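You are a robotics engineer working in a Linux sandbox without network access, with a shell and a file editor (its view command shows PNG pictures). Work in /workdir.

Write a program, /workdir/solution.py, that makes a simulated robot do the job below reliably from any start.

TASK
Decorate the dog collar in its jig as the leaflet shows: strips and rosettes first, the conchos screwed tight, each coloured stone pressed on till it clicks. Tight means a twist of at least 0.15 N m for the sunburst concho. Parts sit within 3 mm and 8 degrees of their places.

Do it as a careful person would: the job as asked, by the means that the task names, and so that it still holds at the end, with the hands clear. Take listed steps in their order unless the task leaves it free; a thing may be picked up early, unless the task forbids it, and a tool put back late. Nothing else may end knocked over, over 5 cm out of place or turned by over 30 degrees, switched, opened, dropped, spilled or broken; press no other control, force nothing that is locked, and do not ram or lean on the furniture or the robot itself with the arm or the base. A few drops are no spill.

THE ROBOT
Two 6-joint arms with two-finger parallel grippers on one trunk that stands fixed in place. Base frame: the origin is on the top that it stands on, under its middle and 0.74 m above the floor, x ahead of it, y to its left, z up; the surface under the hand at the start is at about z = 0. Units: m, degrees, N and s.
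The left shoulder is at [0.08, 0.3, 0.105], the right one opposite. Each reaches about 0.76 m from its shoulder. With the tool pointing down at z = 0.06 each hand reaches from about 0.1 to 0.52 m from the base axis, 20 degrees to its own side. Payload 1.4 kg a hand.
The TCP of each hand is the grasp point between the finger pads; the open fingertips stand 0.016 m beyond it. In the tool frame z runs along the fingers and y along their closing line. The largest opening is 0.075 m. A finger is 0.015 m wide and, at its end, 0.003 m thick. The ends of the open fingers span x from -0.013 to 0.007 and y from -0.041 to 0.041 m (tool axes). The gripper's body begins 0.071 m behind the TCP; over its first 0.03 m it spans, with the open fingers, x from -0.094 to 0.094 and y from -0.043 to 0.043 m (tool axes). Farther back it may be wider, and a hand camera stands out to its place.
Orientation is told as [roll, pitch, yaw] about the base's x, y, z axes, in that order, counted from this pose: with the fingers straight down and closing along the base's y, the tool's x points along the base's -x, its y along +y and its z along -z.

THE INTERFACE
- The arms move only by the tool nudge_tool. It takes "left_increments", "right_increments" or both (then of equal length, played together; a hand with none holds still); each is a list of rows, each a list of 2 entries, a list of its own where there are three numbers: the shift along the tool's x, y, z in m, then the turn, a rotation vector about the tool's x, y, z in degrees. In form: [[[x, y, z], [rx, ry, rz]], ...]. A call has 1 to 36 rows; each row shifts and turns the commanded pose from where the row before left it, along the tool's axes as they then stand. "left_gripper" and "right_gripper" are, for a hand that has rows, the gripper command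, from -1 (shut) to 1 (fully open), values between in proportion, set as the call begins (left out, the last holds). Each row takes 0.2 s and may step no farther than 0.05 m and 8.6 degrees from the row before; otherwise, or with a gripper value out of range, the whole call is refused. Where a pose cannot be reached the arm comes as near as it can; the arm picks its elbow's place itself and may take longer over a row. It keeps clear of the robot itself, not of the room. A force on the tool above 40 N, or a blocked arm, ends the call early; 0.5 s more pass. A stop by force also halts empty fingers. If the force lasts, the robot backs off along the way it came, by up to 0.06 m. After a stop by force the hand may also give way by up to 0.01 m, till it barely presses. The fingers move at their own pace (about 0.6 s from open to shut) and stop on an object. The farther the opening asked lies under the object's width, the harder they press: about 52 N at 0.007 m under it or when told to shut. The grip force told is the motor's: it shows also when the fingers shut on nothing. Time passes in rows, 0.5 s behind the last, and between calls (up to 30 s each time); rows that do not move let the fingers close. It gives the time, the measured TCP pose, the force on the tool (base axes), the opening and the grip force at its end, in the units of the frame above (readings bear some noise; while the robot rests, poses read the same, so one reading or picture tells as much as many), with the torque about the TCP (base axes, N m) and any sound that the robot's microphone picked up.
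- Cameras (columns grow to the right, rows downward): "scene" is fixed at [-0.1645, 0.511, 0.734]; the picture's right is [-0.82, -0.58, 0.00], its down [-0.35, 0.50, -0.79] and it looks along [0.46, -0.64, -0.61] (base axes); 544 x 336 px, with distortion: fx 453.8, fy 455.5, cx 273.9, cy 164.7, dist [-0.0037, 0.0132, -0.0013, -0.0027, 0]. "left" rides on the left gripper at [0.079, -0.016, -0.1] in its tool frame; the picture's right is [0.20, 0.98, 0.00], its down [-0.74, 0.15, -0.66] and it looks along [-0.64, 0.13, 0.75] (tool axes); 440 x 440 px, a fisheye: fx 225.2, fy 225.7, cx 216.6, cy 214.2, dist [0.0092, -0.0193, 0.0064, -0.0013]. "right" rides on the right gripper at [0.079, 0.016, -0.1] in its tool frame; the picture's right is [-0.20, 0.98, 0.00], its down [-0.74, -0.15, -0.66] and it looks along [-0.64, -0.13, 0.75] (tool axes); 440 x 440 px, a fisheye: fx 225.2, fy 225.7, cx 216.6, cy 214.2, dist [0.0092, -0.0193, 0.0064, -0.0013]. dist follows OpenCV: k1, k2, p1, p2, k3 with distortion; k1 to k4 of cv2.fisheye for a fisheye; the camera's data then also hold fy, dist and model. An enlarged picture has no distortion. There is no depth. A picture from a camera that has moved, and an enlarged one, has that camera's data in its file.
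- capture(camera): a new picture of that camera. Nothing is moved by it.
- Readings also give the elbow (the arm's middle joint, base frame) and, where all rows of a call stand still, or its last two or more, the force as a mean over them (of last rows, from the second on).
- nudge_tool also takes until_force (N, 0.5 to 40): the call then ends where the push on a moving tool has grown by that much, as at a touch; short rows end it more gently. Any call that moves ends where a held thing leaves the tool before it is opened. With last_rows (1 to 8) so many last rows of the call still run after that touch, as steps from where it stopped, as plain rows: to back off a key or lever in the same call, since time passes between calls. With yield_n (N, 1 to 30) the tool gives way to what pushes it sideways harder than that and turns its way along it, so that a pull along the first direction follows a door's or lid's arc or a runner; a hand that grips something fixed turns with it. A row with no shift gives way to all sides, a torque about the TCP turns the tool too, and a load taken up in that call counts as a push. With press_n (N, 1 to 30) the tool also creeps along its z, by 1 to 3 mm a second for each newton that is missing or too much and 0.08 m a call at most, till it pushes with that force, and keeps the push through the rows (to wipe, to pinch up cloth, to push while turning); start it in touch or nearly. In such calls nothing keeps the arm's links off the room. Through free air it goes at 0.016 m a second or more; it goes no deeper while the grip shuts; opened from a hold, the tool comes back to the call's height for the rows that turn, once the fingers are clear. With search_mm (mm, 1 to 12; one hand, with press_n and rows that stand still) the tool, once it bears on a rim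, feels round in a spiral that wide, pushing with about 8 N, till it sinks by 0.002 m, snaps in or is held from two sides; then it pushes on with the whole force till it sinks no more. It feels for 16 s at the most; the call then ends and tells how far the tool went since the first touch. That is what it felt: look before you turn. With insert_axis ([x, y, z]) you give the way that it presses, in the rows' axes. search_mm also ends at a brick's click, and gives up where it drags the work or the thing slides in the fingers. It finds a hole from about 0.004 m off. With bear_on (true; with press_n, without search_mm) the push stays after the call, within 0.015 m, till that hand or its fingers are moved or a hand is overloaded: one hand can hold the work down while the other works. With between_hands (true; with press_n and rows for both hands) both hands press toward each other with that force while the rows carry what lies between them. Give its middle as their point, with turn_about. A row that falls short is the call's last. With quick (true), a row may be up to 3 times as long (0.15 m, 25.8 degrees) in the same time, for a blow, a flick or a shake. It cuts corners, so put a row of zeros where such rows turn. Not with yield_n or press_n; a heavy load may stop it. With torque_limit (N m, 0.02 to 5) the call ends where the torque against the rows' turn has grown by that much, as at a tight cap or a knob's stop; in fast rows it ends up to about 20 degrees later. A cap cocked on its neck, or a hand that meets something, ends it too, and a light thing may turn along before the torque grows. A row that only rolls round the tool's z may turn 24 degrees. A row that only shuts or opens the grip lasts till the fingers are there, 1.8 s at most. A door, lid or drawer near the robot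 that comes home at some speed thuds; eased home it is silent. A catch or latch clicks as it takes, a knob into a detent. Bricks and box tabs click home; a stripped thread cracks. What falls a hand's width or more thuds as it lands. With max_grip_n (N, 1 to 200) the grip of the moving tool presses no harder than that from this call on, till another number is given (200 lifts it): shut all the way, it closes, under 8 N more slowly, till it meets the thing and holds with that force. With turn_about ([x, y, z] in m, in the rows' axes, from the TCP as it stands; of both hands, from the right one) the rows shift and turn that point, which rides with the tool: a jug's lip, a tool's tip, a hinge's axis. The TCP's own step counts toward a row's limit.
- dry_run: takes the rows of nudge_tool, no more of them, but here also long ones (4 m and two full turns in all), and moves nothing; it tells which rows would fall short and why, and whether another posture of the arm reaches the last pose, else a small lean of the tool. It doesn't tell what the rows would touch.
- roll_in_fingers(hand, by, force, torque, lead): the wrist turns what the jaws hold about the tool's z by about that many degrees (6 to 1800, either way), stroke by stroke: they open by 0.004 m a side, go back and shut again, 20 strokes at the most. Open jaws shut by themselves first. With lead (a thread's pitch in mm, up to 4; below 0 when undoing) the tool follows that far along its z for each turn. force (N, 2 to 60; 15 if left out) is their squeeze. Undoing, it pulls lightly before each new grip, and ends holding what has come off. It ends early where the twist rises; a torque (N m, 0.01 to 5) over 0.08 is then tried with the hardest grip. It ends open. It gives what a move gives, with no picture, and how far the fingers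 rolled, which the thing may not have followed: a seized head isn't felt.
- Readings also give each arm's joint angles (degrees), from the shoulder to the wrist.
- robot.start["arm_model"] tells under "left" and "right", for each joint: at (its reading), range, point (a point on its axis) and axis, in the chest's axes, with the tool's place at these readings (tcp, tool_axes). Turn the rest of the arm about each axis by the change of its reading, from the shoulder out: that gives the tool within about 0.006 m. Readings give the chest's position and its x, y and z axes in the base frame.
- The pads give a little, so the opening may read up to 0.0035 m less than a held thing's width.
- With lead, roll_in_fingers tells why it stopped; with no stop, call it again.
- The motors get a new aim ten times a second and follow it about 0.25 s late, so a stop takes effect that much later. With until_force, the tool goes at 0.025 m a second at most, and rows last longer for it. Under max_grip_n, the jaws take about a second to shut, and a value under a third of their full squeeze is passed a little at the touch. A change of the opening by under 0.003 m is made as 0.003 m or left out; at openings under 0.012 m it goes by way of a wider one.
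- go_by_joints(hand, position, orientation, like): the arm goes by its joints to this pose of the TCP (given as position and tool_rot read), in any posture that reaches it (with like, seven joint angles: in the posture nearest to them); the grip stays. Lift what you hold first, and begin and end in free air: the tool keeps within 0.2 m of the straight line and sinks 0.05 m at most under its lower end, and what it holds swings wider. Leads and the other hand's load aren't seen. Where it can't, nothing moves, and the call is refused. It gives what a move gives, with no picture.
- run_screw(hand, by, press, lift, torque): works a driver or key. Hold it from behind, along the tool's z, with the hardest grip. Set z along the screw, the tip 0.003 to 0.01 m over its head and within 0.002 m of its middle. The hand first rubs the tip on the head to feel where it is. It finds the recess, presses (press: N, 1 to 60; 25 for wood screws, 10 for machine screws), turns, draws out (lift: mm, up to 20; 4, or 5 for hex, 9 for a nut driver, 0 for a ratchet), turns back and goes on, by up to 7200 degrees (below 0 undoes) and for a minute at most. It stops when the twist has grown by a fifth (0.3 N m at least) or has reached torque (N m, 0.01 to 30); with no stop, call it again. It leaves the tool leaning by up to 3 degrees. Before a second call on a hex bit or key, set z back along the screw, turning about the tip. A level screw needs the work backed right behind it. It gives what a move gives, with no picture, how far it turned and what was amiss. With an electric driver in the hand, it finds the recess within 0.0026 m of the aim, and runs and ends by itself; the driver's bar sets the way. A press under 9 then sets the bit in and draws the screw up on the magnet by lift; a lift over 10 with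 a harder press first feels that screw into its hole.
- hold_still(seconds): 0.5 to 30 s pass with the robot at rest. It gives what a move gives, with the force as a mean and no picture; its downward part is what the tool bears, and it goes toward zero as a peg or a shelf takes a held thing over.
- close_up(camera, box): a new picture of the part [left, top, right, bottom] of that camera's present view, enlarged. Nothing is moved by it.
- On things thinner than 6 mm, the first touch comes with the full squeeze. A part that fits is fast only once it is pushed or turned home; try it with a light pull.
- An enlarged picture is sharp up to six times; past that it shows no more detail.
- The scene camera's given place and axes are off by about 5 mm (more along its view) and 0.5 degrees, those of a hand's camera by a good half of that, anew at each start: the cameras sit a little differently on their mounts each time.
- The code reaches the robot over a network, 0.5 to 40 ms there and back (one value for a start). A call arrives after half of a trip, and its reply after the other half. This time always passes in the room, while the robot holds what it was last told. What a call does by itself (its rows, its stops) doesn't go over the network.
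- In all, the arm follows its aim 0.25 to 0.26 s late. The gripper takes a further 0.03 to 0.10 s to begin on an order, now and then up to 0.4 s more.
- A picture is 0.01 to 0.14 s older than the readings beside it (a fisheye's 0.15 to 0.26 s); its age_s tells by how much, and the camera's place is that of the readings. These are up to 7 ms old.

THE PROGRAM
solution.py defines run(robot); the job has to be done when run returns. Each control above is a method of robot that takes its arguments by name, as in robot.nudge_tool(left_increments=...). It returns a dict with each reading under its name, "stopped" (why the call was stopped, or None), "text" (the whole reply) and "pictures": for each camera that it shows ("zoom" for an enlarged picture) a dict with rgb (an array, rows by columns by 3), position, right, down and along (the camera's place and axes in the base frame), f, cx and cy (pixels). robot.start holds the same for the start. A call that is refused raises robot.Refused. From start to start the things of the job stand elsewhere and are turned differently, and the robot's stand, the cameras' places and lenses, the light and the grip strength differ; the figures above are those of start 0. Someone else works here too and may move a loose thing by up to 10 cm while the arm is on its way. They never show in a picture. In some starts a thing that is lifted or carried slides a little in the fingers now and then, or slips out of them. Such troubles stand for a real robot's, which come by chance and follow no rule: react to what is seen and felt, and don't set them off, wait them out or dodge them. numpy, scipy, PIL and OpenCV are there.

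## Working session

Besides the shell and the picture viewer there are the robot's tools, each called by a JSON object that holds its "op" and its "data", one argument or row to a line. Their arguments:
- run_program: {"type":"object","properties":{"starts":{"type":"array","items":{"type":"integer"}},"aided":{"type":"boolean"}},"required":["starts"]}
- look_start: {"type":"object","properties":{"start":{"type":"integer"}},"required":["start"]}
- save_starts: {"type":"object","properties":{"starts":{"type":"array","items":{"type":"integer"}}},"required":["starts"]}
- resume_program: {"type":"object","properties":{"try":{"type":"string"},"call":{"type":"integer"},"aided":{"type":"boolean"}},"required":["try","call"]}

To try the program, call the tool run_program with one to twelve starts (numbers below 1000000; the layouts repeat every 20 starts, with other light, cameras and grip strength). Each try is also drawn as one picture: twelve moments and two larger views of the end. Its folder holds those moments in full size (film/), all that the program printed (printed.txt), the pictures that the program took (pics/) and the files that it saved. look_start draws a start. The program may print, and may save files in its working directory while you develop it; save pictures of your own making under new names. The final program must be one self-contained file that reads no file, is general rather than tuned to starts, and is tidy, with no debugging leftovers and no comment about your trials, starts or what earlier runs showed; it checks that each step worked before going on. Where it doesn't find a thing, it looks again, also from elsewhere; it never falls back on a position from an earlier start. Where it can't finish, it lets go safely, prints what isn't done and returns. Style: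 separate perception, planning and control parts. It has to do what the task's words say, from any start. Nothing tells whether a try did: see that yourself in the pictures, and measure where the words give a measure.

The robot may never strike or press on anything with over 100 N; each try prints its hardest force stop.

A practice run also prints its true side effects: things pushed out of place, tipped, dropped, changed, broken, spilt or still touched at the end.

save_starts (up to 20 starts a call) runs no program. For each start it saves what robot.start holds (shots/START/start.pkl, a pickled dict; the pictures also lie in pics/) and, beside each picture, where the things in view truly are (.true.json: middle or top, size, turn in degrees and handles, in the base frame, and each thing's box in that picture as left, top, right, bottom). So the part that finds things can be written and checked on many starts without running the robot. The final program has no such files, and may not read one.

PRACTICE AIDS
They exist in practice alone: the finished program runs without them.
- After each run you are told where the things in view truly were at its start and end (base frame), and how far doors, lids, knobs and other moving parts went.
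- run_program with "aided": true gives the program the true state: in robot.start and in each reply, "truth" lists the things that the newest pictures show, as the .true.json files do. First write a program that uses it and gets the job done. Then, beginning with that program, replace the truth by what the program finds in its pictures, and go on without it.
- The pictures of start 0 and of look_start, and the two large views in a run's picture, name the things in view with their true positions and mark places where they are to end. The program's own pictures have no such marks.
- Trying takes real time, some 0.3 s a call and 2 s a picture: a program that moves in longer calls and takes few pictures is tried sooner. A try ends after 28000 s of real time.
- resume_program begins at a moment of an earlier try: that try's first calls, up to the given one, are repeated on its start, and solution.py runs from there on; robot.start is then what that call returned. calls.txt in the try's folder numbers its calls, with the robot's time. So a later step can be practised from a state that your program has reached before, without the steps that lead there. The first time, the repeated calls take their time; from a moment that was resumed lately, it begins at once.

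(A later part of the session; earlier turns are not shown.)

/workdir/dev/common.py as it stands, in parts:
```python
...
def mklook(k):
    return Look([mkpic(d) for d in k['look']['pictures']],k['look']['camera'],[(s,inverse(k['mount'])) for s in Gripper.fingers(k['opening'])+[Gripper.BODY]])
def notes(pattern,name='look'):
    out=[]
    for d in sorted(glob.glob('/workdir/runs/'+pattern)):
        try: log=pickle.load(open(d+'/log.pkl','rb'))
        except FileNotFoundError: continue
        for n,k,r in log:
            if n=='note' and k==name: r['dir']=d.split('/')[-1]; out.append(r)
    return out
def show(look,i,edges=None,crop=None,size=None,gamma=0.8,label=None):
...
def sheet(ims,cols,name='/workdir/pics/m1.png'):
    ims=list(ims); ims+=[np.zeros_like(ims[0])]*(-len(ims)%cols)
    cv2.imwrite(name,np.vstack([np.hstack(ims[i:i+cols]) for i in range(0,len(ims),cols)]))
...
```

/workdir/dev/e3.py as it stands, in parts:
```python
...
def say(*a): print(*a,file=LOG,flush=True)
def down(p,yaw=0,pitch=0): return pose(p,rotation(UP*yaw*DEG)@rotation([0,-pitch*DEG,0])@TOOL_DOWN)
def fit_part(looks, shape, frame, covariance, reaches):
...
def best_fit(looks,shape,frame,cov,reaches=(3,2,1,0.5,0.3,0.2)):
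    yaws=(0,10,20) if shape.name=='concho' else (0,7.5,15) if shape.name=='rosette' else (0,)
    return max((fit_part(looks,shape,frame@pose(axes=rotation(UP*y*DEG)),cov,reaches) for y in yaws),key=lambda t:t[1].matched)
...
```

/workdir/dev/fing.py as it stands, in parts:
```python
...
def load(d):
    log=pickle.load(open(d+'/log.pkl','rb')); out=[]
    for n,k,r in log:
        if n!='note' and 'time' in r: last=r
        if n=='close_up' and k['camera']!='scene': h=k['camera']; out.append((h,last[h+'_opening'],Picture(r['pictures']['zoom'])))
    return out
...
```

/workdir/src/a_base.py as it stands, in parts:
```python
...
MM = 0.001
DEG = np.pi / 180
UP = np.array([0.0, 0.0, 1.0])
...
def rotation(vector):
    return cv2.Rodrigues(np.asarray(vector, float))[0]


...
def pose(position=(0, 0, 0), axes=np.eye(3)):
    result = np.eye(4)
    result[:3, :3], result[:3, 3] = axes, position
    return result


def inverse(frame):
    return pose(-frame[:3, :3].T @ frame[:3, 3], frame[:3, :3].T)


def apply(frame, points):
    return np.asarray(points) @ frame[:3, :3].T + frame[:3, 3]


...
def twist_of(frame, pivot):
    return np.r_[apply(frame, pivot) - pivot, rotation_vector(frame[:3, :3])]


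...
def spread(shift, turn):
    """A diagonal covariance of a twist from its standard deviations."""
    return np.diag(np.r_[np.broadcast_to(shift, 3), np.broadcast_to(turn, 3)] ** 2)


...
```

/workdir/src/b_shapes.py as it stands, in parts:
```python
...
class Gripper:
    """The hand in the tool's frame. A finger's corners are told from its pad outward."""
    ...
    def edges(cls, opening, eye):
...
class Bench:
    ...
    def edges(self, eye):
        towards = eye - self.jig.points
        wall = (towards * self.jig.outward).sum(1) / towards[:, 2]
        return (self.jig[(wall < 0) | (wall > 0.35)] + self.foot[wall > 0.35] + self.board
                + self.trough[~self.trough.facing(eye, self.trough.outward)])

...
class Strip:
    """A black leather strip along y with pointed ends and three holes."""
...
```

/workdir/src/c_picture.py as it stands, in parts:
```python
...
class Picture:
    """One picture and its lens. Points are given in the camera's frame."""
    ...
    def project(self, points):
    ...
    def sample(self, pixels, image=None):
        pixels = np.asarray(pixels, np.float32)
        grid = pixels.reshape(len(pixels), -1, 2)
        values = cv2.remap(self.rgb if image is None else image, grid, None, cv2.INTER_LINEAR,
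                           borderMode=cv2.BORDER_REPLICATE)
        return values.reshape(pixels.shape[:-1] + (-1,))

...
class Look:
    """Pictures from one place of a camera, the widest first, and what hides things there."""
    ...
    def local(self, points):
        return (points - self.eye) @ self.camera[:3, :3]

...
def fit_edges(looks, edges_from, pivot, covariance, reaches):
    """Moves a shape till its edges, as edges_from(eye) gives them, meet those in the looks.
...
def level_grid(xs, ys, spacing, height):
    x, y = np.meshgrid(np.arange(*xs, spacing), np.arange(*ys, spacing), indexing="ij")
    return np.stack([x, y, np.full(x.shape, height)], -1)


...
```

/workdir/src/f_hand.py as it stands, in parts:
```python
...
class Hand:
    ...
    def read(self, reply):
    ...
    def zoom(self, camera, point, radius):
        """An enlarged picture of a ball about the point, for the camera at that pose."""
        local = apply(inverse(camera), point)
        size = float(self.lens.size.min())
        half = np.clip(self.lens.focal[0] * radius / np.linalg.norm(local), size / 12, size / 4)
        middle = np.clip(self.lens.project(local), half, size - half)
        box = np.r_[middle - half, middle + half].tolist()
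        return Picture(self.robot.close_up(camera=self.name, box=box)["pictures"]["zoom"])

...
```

```bash
cd /workdir; cat runs/011_start0/verbose.txt | cut -c1-900; cat runs/011_start0/printed.txt
```

```text
3 look survey (array([ 1.91, -3.74,  3.62,  1.79, -0.68, -3.72]), 0.87)
5 look fingers (array([ 1.62, -2.34,  0.86, -0.54,  0.1 , -0.3 ]), 0.87)
mount False
8 look fingers (array([-0.  ,  0.01, -0.09, -0.01,  0.01,  0.  ]), 0.87)
11 look over (array([ 4.5 , -0.82,  0.63, -0.59,  0.23,  0.32]), 0.87)
  part [-0.61  0.27  1.    0.24 -0.31  0.28] 0.803030303030303
13 pre err [ 0.1  -0.06 -0.45 -0.11 -0.1  -0.13] F [0.0, -0.1, 0.6] [0.01, -0.02, -0.01] op 0.0361 0.0 None
15 look pre (array([-0.45, -1.36,  0.32, -0.15,  0.11, -0.11]), 0.86)
  part [-0.04  0.17  0.25 -0.21 -0.1   0.21] 0.9090909090909091
17 down err [ 0.3  -0.47  0.51  0.14  0.03  0.06] F [-0.6, 0.4, 0.5] [-0.03, -0.02, -0.01] op 0.0361 0.0 None
19 shut err [0.31 0.02 0.51 0.14 0.03 0.16] F [-0.2, -0.2, -0.1] [-0.01, -0.01, 0.02] op 0.0255 16.4 None
20 lift err [-1.78 -0.54 23.42 -0.12  0.81  0.15] F [0.2, -0.3, -2.3] [0.02, -0.06, 0.0] op 0.0255 16.1 None
23 look hover (array([ 0.48,  1.05,  0.81, -0.54,  0.01,  0.14]), 0.89)
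  grip [ 0.8   0.49  0.49 -0.04 -2.37 -2.52] 0.3106796116504854 [ 0.85  0.78 17.  ]
  part off [-0.49  0.53 11.15  2.34  0.29  2.82]
27 hover err [ 0.24 -0.51  0.73  0.01 -0.07 -0.07] F [-0.6, 0.1, 0.0] [-0.01, 0.0, -0.02] op 0.0255 15.7 None
29 look hover (array([-0.18, -0.58,  0.19,  0.06, -0.08, -0.18]), 0.91)
  grip [-0.88  0.34  1.25 -0.2  -1.    0.1 ] 0.38095238095238093 [-0.03  1.13 18.26]
  part off [-0.21 -0.21 -0.37  1.07  0.01 -0.37]
31 in err [ 2.3   1.04  3.58  0.38 -0.69  0.18] F [-0.8, 0.1, 2.8] [0.11, 0.02, 0.01] op 0.0255 16.6 None
time: 78.5
left_position: [0.3989, 0.2951, 0.1156]
left_tool_rot: [-0.5, 0.2, 0.1]
left_force: [-0.2, 0.4, 0.3]
left_ft_torque: [-0.01, -0.01, 0.01]
left_opening: 0.075
left_gripper_force: 0.0
left_joint angles: [0.5, 25.1, 0.0, 76.0, 79.1, 89.5, 0.6]
left_elbow: [0.192, 0.2989, 0.3441]
right_position: [0.195, -0.2188, 0.0344]
right_tool_rot: [-1.3, 3.0, 91.9]
right_force: [-0.8, 0.1, 2.8]
right_ft_torque: [0.11, 0.02, 0.01]
right_opening: 0.0255
right_gripper_force: 16.6
right_joint angles: [46.0, -15.0, 0.0, 139.2, 57.0, 93.1, -45.9]
right_elbow: [0.0259, -0.3351, 0.3601]
right joints allow a turn about the tool's z of: [30.0, -70.0]
chest position: [0.0001, 0.0, 0.1047]
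chest axes: [[1.0, 0.0, 0.0], [0.0, 1.0, 0.0], [0.0, 0.0, 1.0]]
33 look in (array([-0.35, -0.24,  0.09, -0.1 ,  0.01, -0.02]), 0.88)
  grip [ 1.45  0.12  0.18 -0.06 -7.15 -0.45] 0.3942307692307692 [ 1.42  1.25 18.43]
  part at [   2.   -128.56   18.34]
time: 80.8
left_position: [0.3989, 0.2951, 0.1157]
left_tool_rot: [-0.5, 0.2, 0.1]
left_force: [-0.9, 0.2, -0.4]
left_mean force: [-0.02, 0.04, -0.02]
left_ft_torque: [-0.03, 0.01, 0.01]
left_opening: 0.075
left_gripper_force: 0.0
left_joint angles: [0.5, 25.1, 0.0, 76.0, 79.1, 89.5, 0.6]
left_elbow: [0.192, 0.2989, 0.3441]
right_position: [0.195, -0.2188, 0.0343]
right_tool_rot: [-1.3, 3.1, 91.9]
right_force: [0.0, 0.4, 2.1]
right_mean force: [-0.06, -0.01, 1.6]
right_ft_torque: [-0.02, 0.04, -0.01]
right_opening: 0.0315
right_gripper_force: 0.0
right_joint angles: [46.0, -15.0, 0.0, 139.2, 57.0, 93.1, -45.9]
right_elbow: [0.0259, -0.3351, 0.3601]
right joints allow a turn about the tool's z of: [30.0, -70.0]
chest position: [0.0001, 0.0, 0.1047]
chest axes: [[1.0, 0.0, 0.0], [0.0, 1.0, 0.0], [0.0, 0.0, 1.0]]
37 look after (array([ 1.03,  1.78, -0.45,  0.06, -0.2 , -0.02]), 0.97)
40 look over (array([-4.19, -0.14, -1.36,  0.49, -0.29,  0.13]), 0.94)
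  part [ 0.52 -0.2  -0.08  0.12 -0.09  0.01] 0.9888888888888889
42 pre err [-0.04  0.62  0.26  0.04  0.05 -0.02] F [-0.4, -0.1, 0.4] [0.02, -0.03, 0.0] op 0.0467 0.0 None
44 look pre (array([-0.27, -0.25, -0.77,  0.09,  0.09, -0.06]), 0.93)
  part [ 0.04  0.07  0.15 -0.02 -0.09 -0.02] 0.9888888888888889
46 down err [-0.16 -0.37  1.43  0.03  0.04  0.02] F [0.1, 0.3, -0.7] [0.01, 0.03, 0.01] op 0.0467 0.0 None
48 shut err [-0.17 -0.48  1.42 -0.07  0.03  0.12] F [-0.4, -0.3, 0.0] [-0.01, -0.02, -0.03] op 0.0352 13.4 None
49 lift err [-0.36 -0.46 25.31 -0.01  0.83  0.12] F [1.2, -0.6, -0.9] [0.01, -0.03, 0.01] op 0.0352 13.8 None
52 look hover (array([-5.69,  1.37, -2.97, -1.31, -0.09, -0.19]), 0.57)
  grip [-0.49  1.48  0.31 -0.52  0.04 -0.19] 0.675 [-0.67  1.99 17.26]
  part off [-3.45  4.49 10.15 -0.01 -0.25  0.09]
56 hover err [ 0.15 -0.49  0.09 -0.12 -0.06  0.09] F [-0.9, 0.2, -0.5] [0.05, -0.01, -0.03] op 0.0352 14.2 None
58 look hover (array([-0.11,  0.37, -0.43,  0.05, -0.09,  0.21]), 0.52)
  grip [ 0.08  0.04 -0.15 -0.07  0.   -0.04] 0.8125 [-0.59  2.03 17.11]
  part off [ 0.   -0.11 -0.19 -0.01 -0.15  0.33]
60 in err [-0.53 -0.22  0.67  0.09 -0.14  0.13] F [0.9, -0.8, -0.2] [0.01, 0.03, 0.01] op 0.0352 13.8 None
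time: 157.7
left_position: [0.3989, 0.2951, 0.1157]
left_tool_rot: [-0.5, 0.2, 0.1]
left_force: [0.6, -0.4, 0.4]
left_ft_torque: [0.0, 0.02, 0.02]
left_opening: 0.075
left_gripper_force: 0.1
left_joint angles: [0.5, 25.1, 0.0, 76.0, 79.1, 89.5, 0.6]
left_elbow: [0.192, 0.2989, 0.3441]
right_position: [0.1929, -0.0988, 0.0317]
right_tool_rot: [-0.8, -0.1, 4.0]
right_force: [0.9, -0.8, -0.2]
right_ft_torque: [0.01, 0.03, 0.01]
right_opening: 0.0352
right_gripper_force: 13.8
right_joint angles: [49.5, 4.2, 0.0, 122.1, 54.3, 90.7, 45.5]
right_elbow: [0.0849, -0.27, 0.3681]
right joints allow a turn about the tool's z of: [70.0, -180.0]
chest position: [0.0001, 0.0, 0.1047]
chest axes: [[1.0, 0.0, 0.0], [0.0, 1.0, 0.0], [0.0, 0.0, 1.0]]
62 look in (array([ 0.8 ,  0.04,  0.31, -0.09,  0.38, -0.18]), 0.56)
  grip [ 0.04  0.02 -0.24 -0.01 -1.18  0.01] 0.7 [-0.55  2.04 16.86]
  part at [ 0.16 -0.15 16.51]
time: 160.3
left_position: [0.3989, 0.2951, 0.1157]
left_tool_rot: [-0.5, 0.2, 0.1]
left_force: [0.5, -0.2, -0.3]
left_mean force: [-0.18, -0.03, -0.15]
left_ft_torque: [0.02, 0.01, 0.0]
left_opening: 0.075
left_gripper_force: 0.0
left_joint angles: [0.5, 25.1, 0.0, 76.0, 79.1, 89.5, 0.6]
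left_elbow: [0.192, 0.2989, 0.3441]
right_position: [0.1931, -0.0989, 0.0317]
right_tool_rot: [-0.8, -0.1, 3.9]
right_force: [-1.4, -0.2, 0.8]
right_mean force: [-0.48, -0.28, -0.03]
right_ft_torque: [-0.03, 0.0, 0.01]
right_opening: 0.0421
right_gripper_force: 0.0
right_joint angles: [49.4, 4.2, 0.0, 122.0, 54.3, 90.6, 45.6]
right_elbow: [0.0849, -0.27, 0.3681]
right joints allow a turn about the tool's z of: [70.0, -180.0]
chest position: [0.0001, 0.0, 0.1047]
chest axes: [[1.0, 0.0, 0.0], [0.0, 1.0, 0.0], [0.0, 0.0, 1.0]]
66 look after (array([ 0.41,  1.01, -1.27,  0.1 , -0.43,  0.14]), 0.98)
69 look over (array([ 0.85, -1.68,  0.62,  0.13,  0.25,  0.08]), 0.96)
  part [ 0.09  0.38  0.35 -0.03 -0.33 -2.59] 0.8511904761904762
71 pre err [ 0.22 -0.36  0.17  0.13  0.18 -0.02] F [0.0, 0.1, -0.4] [-0.02, 0.0, 0.02] op 0.0373 0.1 None
73 look pre (array([-0.14, -0.32, -0.24,  0.1 ,  0.07, -0.06]), 0.96)
  part [-0.09 -0.08  0.17  0.03  0.07  0.07] 0.8095238095238095
75 down err [-0.69 -0.8   0.45  0.05  0.15 -0.08] F [-0.5, 0.6, 0.9] [0.04, 0.0, -0.03] op 0.0373 0.1 None
77 shut err [-0.69 -0.7   0.55  0.05  0.15  0.02] F [-0.9, -0.9, -0.8] [-0.03, 0.03, 0.03] op 0.0255 35.8 None
78 lift err [-0.37 -1.47 25.95 -0.41  0.66 -0.09] F [-0.3, 1.3, -1.4] [-0.03, -0.03, -0.01] op 0.0255 36.3 None
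81 look hover (array([ 0.28,  0.07, -0.96, -0.34,  0.13, -0.16]), 0.49)
  grip [-0.37  1.78  0.86  0.29 -0.47 -0.71] 0.6462585034013606 [-1.37  2.01 19.45]
  part off [ 1.1   0.77 12.92 -0.06 -0.7   0.88]
85 hover err [ 0.23  0.03  0.87 -0.01 -0.05  0.02] F [-0.7, 0.4, -0.4] [-0.03, 0.02, 0.0] op 0.0255 36.4 None
87 look hover (array([ 0.29, -0.  , -0.21, -0.02, -0.02,  0.03]), 0.49)
  grip [  0.11   0.09  -0.09   0.11   0.37 -30.19] 0.6938775510204082 [-1.26  2.1  19.37]
  part off [ 0.41  0.04  0.74  0.18  0.17 30.24]
89 in err [ 1.06 -0.07  1.45  0.2  -0.09 -0.18] F [-0.3, -0.1, -0.2] [-0.01, 0.01, -0.02] op 0.0255 35.5 None
time: 236.0
left_position: [0.3989, 0.2951, 0.1157]
left_tool_rot: [-0.5, 0.2, 0.1]
left_force: [0.3, -0.3, -0.4]
left_ft_torque: [0.01, -0.01, 0.0]
left_opening: 0.075
left_gripper_force: 0.0
left_joint angles: [0.5, 25.1, 0.0, 76.0, 79.1, 89.5, 0.6]
left_elbow: [0.192, 0.2989, 0.3441]
right_position: [0.1943, -0.0975, 0.0379]
right_tool_rot: [0.1, -0.3, 34.0]
right_force: [-0.3, -0.1, -0.2]
right_ft_torque: [-0.01, 0.01, -0.02]
right_opening: 0.0255
right_gripper_force: 35.5
right_joint angles: [53.1, 5.9, 0.0, 118.6, 55.2, 90.0, 19.1]
right_elbow: [0.0878, -0.2619, 0.3679]
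right joints allow a turn about the tool's z of: [100.0, -150.0]
chest position: [0.0001, 0.0, 0.1047]
chest axes: [[1.0, 0.0, 0.0], [0.0, 1.0, 0.0], [0.0, 0.0, 1.0]]
91 look in (array([-0.89,  0.21,  0.15,  0.01, -0.12,  0.13]), 0.47)
  grip [ -0.03   0.06  -0.24   0.14   0.27 -31.6 ] 0.6870748299319728 [-1.29  2.16 19.12]
  part at [ 0.25  0.28 19.35]
92 time: 304.5
left_position: [0.3989, 0.2952, 0.1157]
left_tool_rot: [-0.5, 0.2, 0.1]
left_force: [0.7, -0.6, 0.4]
left_mean force: [0.0, -0.08, 0.13]
left_ft_torque: [-0.01, 0.0, 0.0]
left_opening: 0.075
left_gripper_force: 0.1
left_joint angles: [0.5, 25.1, 0.0, 76.0, 79.1, 89.5, 0.6]
left_elbow: [0.192, 0.2989, 0.3441]
right_position: [0.1873, -0.0946, 0.0342]
right_tool_rot: [-0.1, -0.5, -46.8]
right_force: [1.5, 1.0, 0.0]
right_mean force: [0.86, 0.73, 0.35]
right_ft_torque: [-0.03, -0.01, 0.01]
right_opening: 0.0745
right_gripper_force: 0.0
right_joint angles: [48.1, -4.2, 0.0, 129.7, 54.6, 90.5, 94.9]
right_elbow: [0.0599, -0.2992, 0.3681]
chest position: [0.0001, 0.0, 0.1047]
chest axes: [[1.0, 0.0, 0.0], [0.0, 1.0, 0.0], [0.0, 0.0, 1.0]]
fingers rolled: 440.0
strokes: 3
92 roll err [ -2.81   3.71  -2.18  -0.87  -1.22 -80.84] F [1.5, 1.0, 0.0] [-0.03, -0.01, 0.01] op 0.0745 0.0 None
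94 look rolled (array([-1.22, -0.04, -0.36,  0.36, -0.36,  0.12]), 0.89)
95 time: 373.5
left_position: [0.3989, 0.2952, 0.1157]
left_tool_rot: [-0.5, 0.2, 0.1]
left_force: [0.3, -0.7, 0.4]
left_mean force: [0.0, -0.14, 0.15]
left_ft_torque: [0.02, 0.05, 0.03]
left_opening: 0.075
left_gripper_force: 0.1
left_joint angles: [0.5, 25.1, 0.0, 76.0, 79.1, 89.5, 0.6]
left_elbow: [0.192, 0.2989, 0.3441]
right_position: [0.1885, -0.0984, 0.0356]
right_tool_rot: [0.1, -0.1, -47.5]
right_force: [0.4, 0.5, 0.0]
right_mean force: [1.09, 0.34, 0.58]
right_ft_torque: [-0.03, 0.01, 0.05]
right_opening: 0.075
right_gripper_force: 0.2
right_joint angles: [47.0, -5.1, 0.0, 130.3, 54.7, 90.1, 94.5]
right_elbow: [0.0581, -0.3031, 0.368]
chest position: [0.0001, 0.0, 0.1047]
chest axes: [[1.0, 0.0, 0.0], [0.0, 1.0, 0.0], [0.0, 0.0, 1.0]]
fingers rolled: 145.0
strokes: 3
95 roll err [ -2.83  -0.11  -1.12  -0.04  -0.85 -81.42] F [0.4, 0.5, 0.0] [-0.03, 0.01, 0.05] op 0.075 0.2 None
97 look rolled (array([ 0.43,  0.05,  0.17,  0.25, -0.08,  0.03]), 0.9)
time: 376.4
left_position: [0.3989, 0.2952, 0.1157]
left_tool_rot: [-0.5, 0.2, 0.1]
left_force: [-0.2, 0.2, 0.3]
left_mean force: [-0.23, 0.01, -0.05]
left_ft_torque: [-0.01, -0.02, 0.04]
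left_opening: 0.075
left_gripper_force: 0.1
left_joint angles: [0.5, 25.1, 0.0, 76.0, 79.1, 89.5, 0.6]
left_elbow: [0.192, 0.2989, 0.3441]
right_position: [0.1882, -0.0986, 0.0353]
right_tool_rot: [0.0, -0.1, -47.7]
right_force: [1.6, 0.1, -0.2]
right_mean force: [0.57, 0.37, 0.23]
right_ft_torque: [0.0, 0.03, 0.0]
right_opening: 0.0329
right_gripper_force: 0.1
right_joint angles: [47.0, -5.1, 0.0, 130.3, 54.7, 90.1, 94.7]
right_elbow: [0.0581, -0.3031, 0.368]
right joints allow a turn about the tool's z of: [20.0, -230.0]
chest position: [0.0001, 0.0, 0.1047]
chest axes: [[1.0, 0.0, 0.0], [0.0, 1.0, 0.0], [0.0, 0.0, 1.0]]
101 look after (array([-0.16, -0.07, -0.34, -0.25,  0.03,  0.04]), 0.95)
105 look over (array([-1.  ,  1.4 ,  2.65,  0.21,  0.15, -0.05]), 0.97)
  part [-0.06 -0.13 -0.    0.   -0.   -0.  ] 0.0
107 pre err [ 0.03 -0.63  0.03  0.08 -0.05 -0.24] F [0.4, 0.3, 0.9] [-0.02, 0.01, 0.0] op 0.026 0.1 None
109 look pre (array([-0.16, -0.69, -0.05,  0.01,  0.18, -0.09]), 0.99)
  part [-0.05 -0.11 -0.    0.   -0.   -0.  ] 0.0
111 down err [-1.05 -0.05  1.24  0.19  0.14  0.17] F [-2.0, -0.5, 0.2] [0.0, 0.03, 0.03] op 0.026 0.0 None
113 shut err [-0.95 -0.24  1.24  0.19  0.14  0.07] F [-0.7, 0.0, -0.3] [0.02, 0.05, -0.03] op 0.0 40.3 None
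114 lift err [-0.59 -0.22 24.74 -0.05  0.72  0.17] F [-0.5, -0.9, -1.3] [0.05, -0.05, 0.03] op 0.0 40.3 None
117 look hover (array([ 0.99, -0.45,  0.13,  0.06,  0.12, -0.2 ]), 0.47)
  grip [ 0.49  0.1   0.24  0.21 -0.01 -0.03] 0.07692307692307693 [-0.52  0.3  19.54]
  part off [ 1.36 -2.04 11.28 -0.1   0.29  0.06]
121 hover err [-0.39 -0.53  0.2   0.01 -0.    0.03] F [0.4, -0.3, 0.3] [0.01, 0.02, 0.02] op 0.0 40.0 None
123 look hover (array([-0.2 , -0.06,  0.16, -0.08,  0.03,  0.16]), 0.49)
  grip [-0.11 -1.07 -0.68 -0.2   0.16  0.01] 0.0625 [-0.63 -0.77 18.87]
  part off [-0.47 -1.69  1.02  0.13  0.19  0.18]
125 in err [ 0.35 -0.8   3.48  0.15 -0.11  0.14] F [0.5, 0.8, 3.6] [0.0, 0.0, 0.0] op 0.0 40.4 None
time: 453.6
left_position: [0.3989, 0.2952, 0.1157]
left_tool_rot: [-0.5, 0.2, 0.1]
left_force: [0.5, -0.1, -0.2]
left_ft_torque: [0.0, 0.0, 0.03]
left_opening: 0.075
left_gripper_force: 0.1
left_joint angles: [0.5, 25.1, 0.0, 76.0, 79.1, 89.5, 0.6]
left_elbow: [0.192, 0.2989, 0.3441]
right_position: [0.1933, -0.2261, 0.0372]
right_tool_rot: [-0.5, -0.5, 4.4]
right_force: [0.5, 0.8, 3.6]
right_ft_torque: [0.0, 0.0, 0.0]
right_opening: 0.0
right_gripper_force: 40.4
right_joint angles: [24.3, -14.6, 0.0, 137.5, 56.8, 90.7, 19.8]
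right_elbow: [0.018, -0.3191, 0.3611]
right joints allow a turn about the tool's z of: [100.0, -20.0]
chest position: [0.0001, 0.0, 0.1047]
chest axes: [[1.0, 0.0, 0.0], [0.0, 1.0, 0.0], [0.0, 0.0, 1.0]]
127 look in (array([-0.78,  0.18,  0.22, -0.03,  0.06,  0.12]), 0.55)
  grip [-1.12 -0.27 -0.46 -0.08  0.36  0.  ] 0.08 [-1.76 -1.05 18.41]
  part at [   0.72 -128.85   21.66]
128 time: 456.6
left_position: [0.3989, 0.2952, 0.1157]
left_tool_rot: [-0.5, 0.2, 0.1]
left_force: [0.2, -0.2, 0.6]
left_mean force: [0.03, -0.17, -0.15]
left_ft_torque: [0.02, 0.01, 0.01]
left_opening: 0.075
left_gripper_force: 0.0
left_joint angles: [0.5, 25.1, 0.0, 76.0, 79.1, 89.5, 0.6]
left_elbow: [0.192, 0.2989, 0.3441]
right_position: [0.1934, -0.226, 0.0369]
right_tool_rot: [-0.5, -0.5, 4.4]
right_force: [1.4, 1.4, 9.7]
right_mean force: [0.37, 0.5, 6.93]
right_ft_torque: [-0.06, 0.08, 0.01]
right_opening: 0.0
right_gripper_force: 39.8
right_joint angles: [24.3, -14.5, 0.0, 137.5, 56.7, 90.7, 19.9]
right_elbow: [0.018, -0.3191, 0.3611]
right joints allow a turn about the tool's z of: [100.0, -10.0]
chest position: [0.0001, 0.0, 0.1047]
chest axes: [[1.0, 0.0, 0.0001], [0.0, 1.0, -0.0001], [-0.0001, 0.0001, 1.0]]
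128 press err [-0.33 -0.52  3.4   0.12 -0.05  0.25] F [1.4, 1.4, 9.7] [-0.06, 0.08, 0.01] op 0.0 39.8 None
129 time: 458.7
left_position: [0.3989, 0.2952, 0.1157]
left_tool_rot: [-0.5, 0.2, 0.1]
left_force: [0.3, 0.0, -0.7]
left_mean force: [-0.04, 0.13, -0.04]
left_ft_torque: [0.04, 0.0, -0.01]
left_opening: 0.075
left_gripper_force: 0.0
left_joint angles: [0.5, 25.1, 0.0, 76.0, 79.1, 89.5, 0.6]
left_elbow: [0.192, 0.2989, 0.3441]
right_position: [0.1933, -0.226, 0.0368]
right_tool_rot: [-0.5, -0.5, 4.4]
right_force: [0.7, 0.7, 13.5]
right_mean force: [0.91, 0.28, 12.63]
right_ft_torque: [-0.08, 0.06, -0.03]
right_opening: 0.0
right_gripper_force: 40.6
right_joint angles: [24.3, -14.5, 0.0, 137.5, 56.7, 90.7, 19.9]
right_elbow: [0.018, -0.3191, 0.3611]
right joints allow a turn about the tool's z of: [100.0, -10.0]
chest position: [0.0001, 0.0, 0.1047]
chest axes: [[1.0, 0.0, 0.0001], [0.0, 1.0, -0.0001], [-0.0001, 0.0001, 1.0]]
129 press err [-0.43 -0.52  3.3   0.12 -0.05  0.25] F [0.7, 0.7, 13.5] [-0.08, 0.06, -0.03] op 0.0 40.6 None
130 time: 460.8
left_position: [0.3989, 0.2952, 0.1157]
left_tool_rot: [-0.5, 0.2, 0.1]
left_force: [-1.4, 0.4, 0.3]
left_mean force: [0.03, -0.03, -0.14]
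left_ft_torque: [0.02, -0.04, -0.02]
left_opening: 0.075
left_gripper_force: 0.0
left_joint angles: [0.5, 25.1, 0.0, 76.0, 79.1, 89.5, 0.6]
left_elbow: [0.192, 0.2989, 0.3441]
right_position: [0.1931, -0.2256, 0.0363]
right_tool_rot: [-0.5, -0.5, 4.4]
right_force: [1.2, 0.6, 21.5]
right_mean force: [0.91, -0.09, 19.83]
right_ft_torque: [-0.09, 0.07, -0.01]
right_opening: 0.0
right_gripper_force: 40.0
right_joint angles: [24.3, -14.5, 0.0, 137.6, 56.6, 90.7, 19.9]
right_elbow: [0.018, -0.3191, 0.3611]
right joints allow a turn about the tool's z of: [100.0, -10.0]
chest position: [0.0001, 0.0, 0.1047]
chest axes: [[1.0, 0.0, 0.0001], [0.0, 1.0, -0.0002], [-0.0001, 0.0002, 1.0]]
130 press err [-0.62 -0.13  2.8   0.12 -0.05  0.25] F [1.2, 0.6, 21.5] [-0.09, 0.07, -0.01] op 0.0 40.0 None
131 time: 462.9
left_position: [0.3989, 0.2952, 0.1157]
left_tool_rot: [-0.5, 0.2, 0.1]
left_force: [-1.2, 0.1, -0.4]
left_mean force: [0.01, 0.19, 0.13]
left_ft_torque: [0.05, 0.02, 0.02]
left_opening: 0.075
left_gripper_force: 0.1
left_joint angles: [0.5, 25.1, 0.0, 76.0, 79.1, 89.5, 0.6]
left_elbow: [0.192, 0.2989, 0.3441]
right_position: [0.1909, -0.2268, 0.0339]
right_tool_rot: [-0.6, 0.3, 4.4]
right_force: [1.2, -0.6, 28.1]
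right_mean force: [1.05, -0.3, 26.63]
right_ft_torque: [-0.05, 0.08, -0.03]
right_opening: 0.0
right_gripper_force: 40.3
right_joint angles: [24.1, -13.9, 0.0, 138.0, 56.5, 90.5, 19.7]
right_elbow: [0.02, -0.3179, 0.3611]
right joints allow a turn about the tool's z of: [100.0, -10.0]
chest position: [0.0001, 0.0, 0.1047]
chest axes: [[1.0, 0.0, 0.0002], [0.0, 1.0, -0.0002], [-0.0002, 0.0002, 1.0]]
131 press err [-2.84 -1.31  0.4  -0.04  0.75  0.25] F [1.2, -0.6, 28.1] [-0.05, 0.08, -0.03] op 0.0 40.3 None
133 look pressed (array([ 2.17,  1.5 ,  3.49,  0.39, -0.42, -0.04]), 0.92)
time: 464.8
left_position: [0.3989, 0.2952, 0.1157]
left_tool_rot: [-0.5, 0.2, 0.1]
left_force: [-0.4, 0.3, -0.8]
left_mean force: [0.1, 0.06, 0.08]
left_ft_torque: [0.01, -0.03, 0.0]
left_opening: 0.075
left_gripper_force: 0.0
left_joint angles: [0.5, 25.1, 0.0, 76.0, 79.1, 89.5, 0.6]
left_elbow: [0.192, 0.2989, 0.3441]
right_position: [0.1909, -0.2165, 0.0339]
right_tool_rot: [2.2, 0.4, 4.0]
right_force: [0.0, 0.6, 27.3]
right_mean force: [0.06, 0.97, 27.18]
right_ft_torque: [-0.31, 0.06, 0.02]
right_opening: 0.0219
right_gripper_force: 0.1
right_joint angles: [24.5, -13.9, 0.0, 137.9, 55.5, 87.8, 20.5]
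right_elbow: [0.0209, -0.318, 0.3612]
right joints allow a turn about the tool's z of: [100.0, -10.0]
chest position: [0.0001, 0.0, 0.1047]
chest axes: [[1.0, 0.0, 0.0002], [0.0, 1.0, -0.0002], [-0.0002, 0.0002, 1.0]]
137 look after (array([-1.64, -0.22, -3.14, -0.3 ,  0.5 , -0.16]), 0.94)
```

```bash
cd /workdir; cat > dev/v1.py <<'E'
exec(open('/workdir/dev/common.py').read())
N=notes(sys.argv[1]); tags=sys.argv[2].split(','); a,b=(int(x) for x in sys.argv[3:5]) if len(sys.argv)>3 else (0,12)
ims=[]
for i,k in enumerate(N):
    if k['tag'] in tags or tags==['all']:
        l=mklook(k); ims.append(show(l,len(l.pictures)-1,size=400,gamma=0.7,label='%d %s'%(i,k['tag'])))
print(len(ims)); sheet(ims[a:b],4)
E
python3 dev/v1.py 011_start0 hover,in,after,rolled 0 16
```

```text
18
```

View /workdir/pics/m1.png

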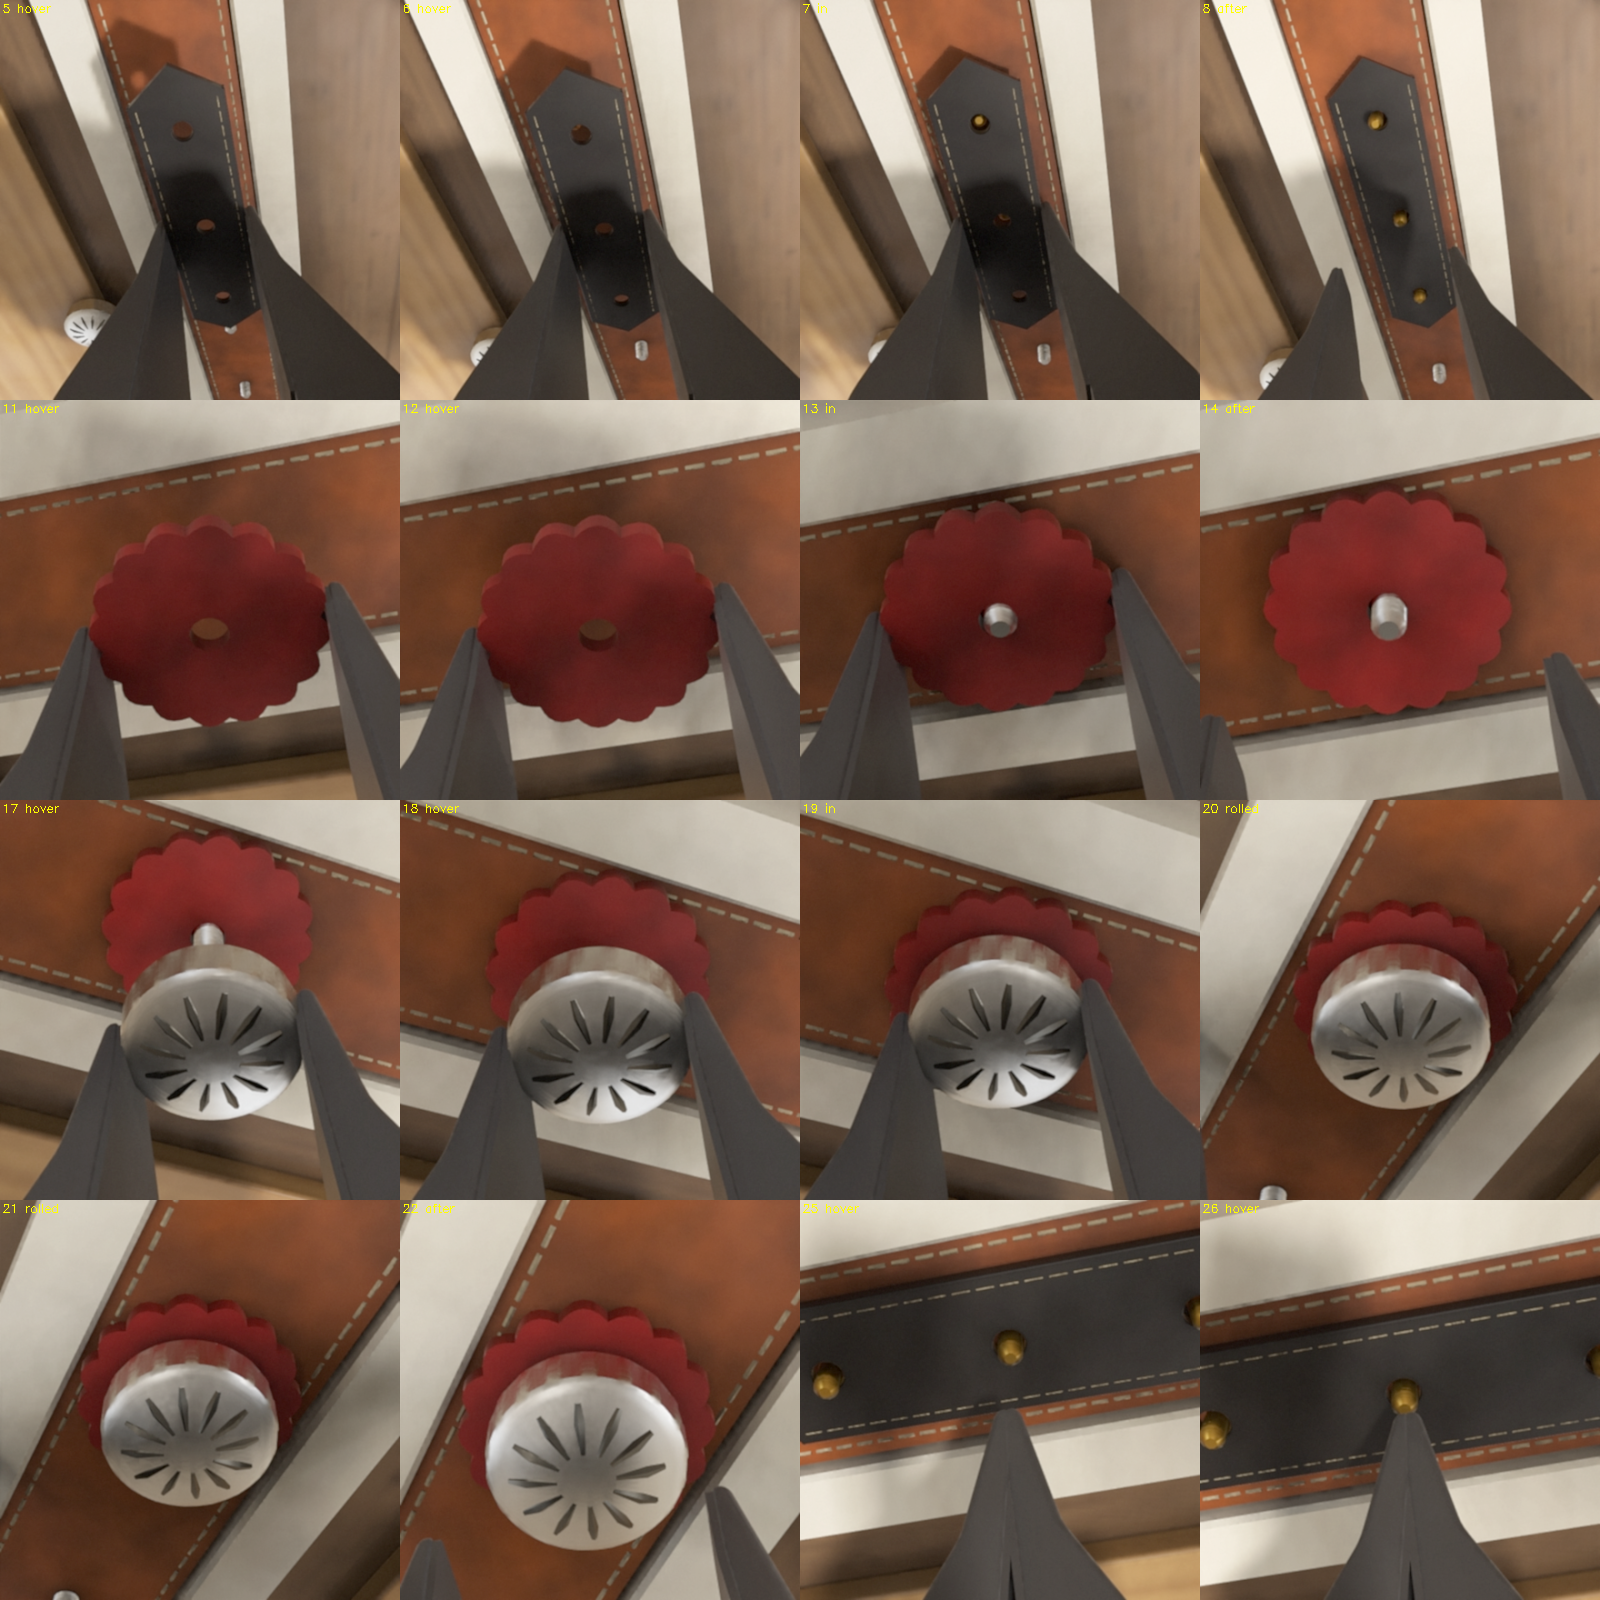

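```bash
cd /workdir; cat > dev/t10.py <<'E'
exec(open('/workdir/dev/common.py').read())
log=pickle.load(open('runs/011_start0/log.pkl','rb'))
Z=[r for n,k,r in log if n=='close_up'][:2]; pics=[Picture(r['pictures']['zoom']) for r in Z]
k=notes('011_start0')[1]; m=k['mount']; op=k['opening']; print(op)
fit = fit_edges([Look(pics, m)], lambda eye: Gripper.edges(op, eye), Gripper.TIP*UP, spread(3 * MM, 0.3 * DEG), np.array([7, 6, 4, 2.5, 1.5, 0.8, 0.4, 0.3]) * MM)
print(fit.support,twist_of(fit.motion,Gripper.TIP*UP)/U); m2=inverse(fit.motion)@m
ims=[show(Look(pics,mm),i,Gripper.edges(op,m[:3,3]),size=450) for mm in (m,m2) for i in (0,1)]
sheet(ims,4)
E
python3 dev/t10.py
```

```text
0.075
0.6333333333333333 [-3.95  2.04  2.11  0.17  0.31 -0.24]
```

View /workdir/pics/m1.png

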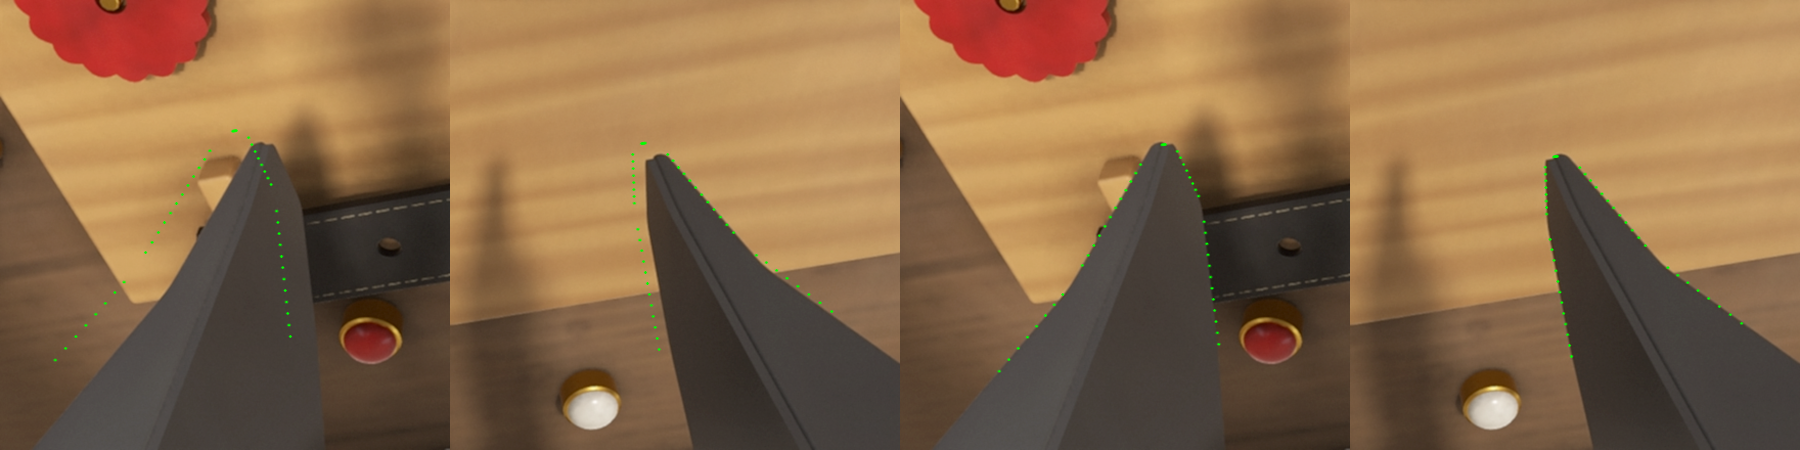

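```bash
cd /workdir; cat > dev/t11.py <<'E'
exec(open('/workdir/dev/common.py').read())
src=open('/workdir/dev/e3.py').read(); exec(src[src.index('def down'):src.index('BENCH=')])
N=[k for k in notes('010_start[23][63]')+notes('011_start0') if 'strip' in k['tag']]+notes('011_start0')[3:5]+notes('011_start0')[8:9]
rows=[];S=Strip(); items=[]
for i,k in enumerate(N):
    l=mklook(k)
    if 'truth' in k: t=k['truth']; F=pose(k['target']-[0,0,0.0015],rotation(UP*DEG*(t['yaw']+90))); tl=5
    elif k['tag']=='after': F=pose([0,-0.128,0.0143]); tl=0.5
    else: F=pose([0.156,-0.182,0.016]); tl=0.5
    F,fit=best_fit([l],S,F,spread([3*MM,3*MM,1*MM],[tl*DEG,0.5*DEG,5*DEG])); print(F[:3,3]/MM,fit.support)
    g=level_grid((-0.016,0.016),(-0.055,0.055),0.1*MM,0.003); p=l.pictures[1]; rows.append(p.sample(p.project(l.local(apply(F,g))))[:,:,::-1]); items.append((k,F))
im=np.vstack(rows); cv2.imwrite('pics/m1.png',(255*(im/255)**0.6).astype(np.uint8)[:,:]); m=np.mean(rows,0).mean(2)
pickle.dump(items,open('dev/strips.pkl','wb'))
prof=m[:,250:850].mean(1); print([((i*0.1-16).__round__(1),round(float(prof[i]))) for i in list(range(46,64,2))+list(range(256,276,2))])
for r in rows:
  g=r.mean(2); o=[]
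  for band in (slice(50,60),slice(260,270)):
    s=g[band].mean(0)[200:900]; s=s-s.mean(); y=np.arange(200,900)*0.1-55; P=np.arange(3,5,0.005); z=np.exp(-2j*np.pi*y[None]/P[:,None])@s; i=abs(z).argmax(); o.append((round(float(P[i]),3),round(float(-np.angle(z[i])/2/np.pi*P[i]),2)))
  print(o)
E
python3 dev/t11.py
```

```text
[ 117.34 -118.89    8.06] 0.9015151515151515
[135.81 159.43  15.37] 0.9242424242424242
[ 148.47 -186.73   16.34] 0.9083969465648855
[148.78 157.89  15.62] 0.9848484848484849
[ 155.34 -182.     17.79] 0.8181818181818182
[ 155.34 -181.59   17.33] 0.9242424242424242
[  -0.48 -127.48   13.87] 0.7217391304347827
[(-11.4, 36), (-11.2, 43), (-11.0, 56), (-10.8, 64), (-10.6, 56), (-10.4, 43), (-10.2, 35), (-10.0, 33), (-9.8, 33), (9.6, 29), (9.8, 29), (10.0, 29), (10.2, 30), (10.4, 34), (10.6, 44), (10.8, 52), (11.0, 50), (11.2, 41), (11.4, 33)]
[(4.045, -2.01), (3.995, 1.83)]
[(4.01, -1.87), (4.015, -1.84)]
[(4.01, 1.9), (4.005, -1.89)]
[(4.01, -1.97), (4.02, 1.98)]
[(4.01, 1.88), (4.02, 1.91)]
[(4.015, 1.89), (4.02, -1.81)]
[(4.015, 1.9), (4.015, -1.91)]
```

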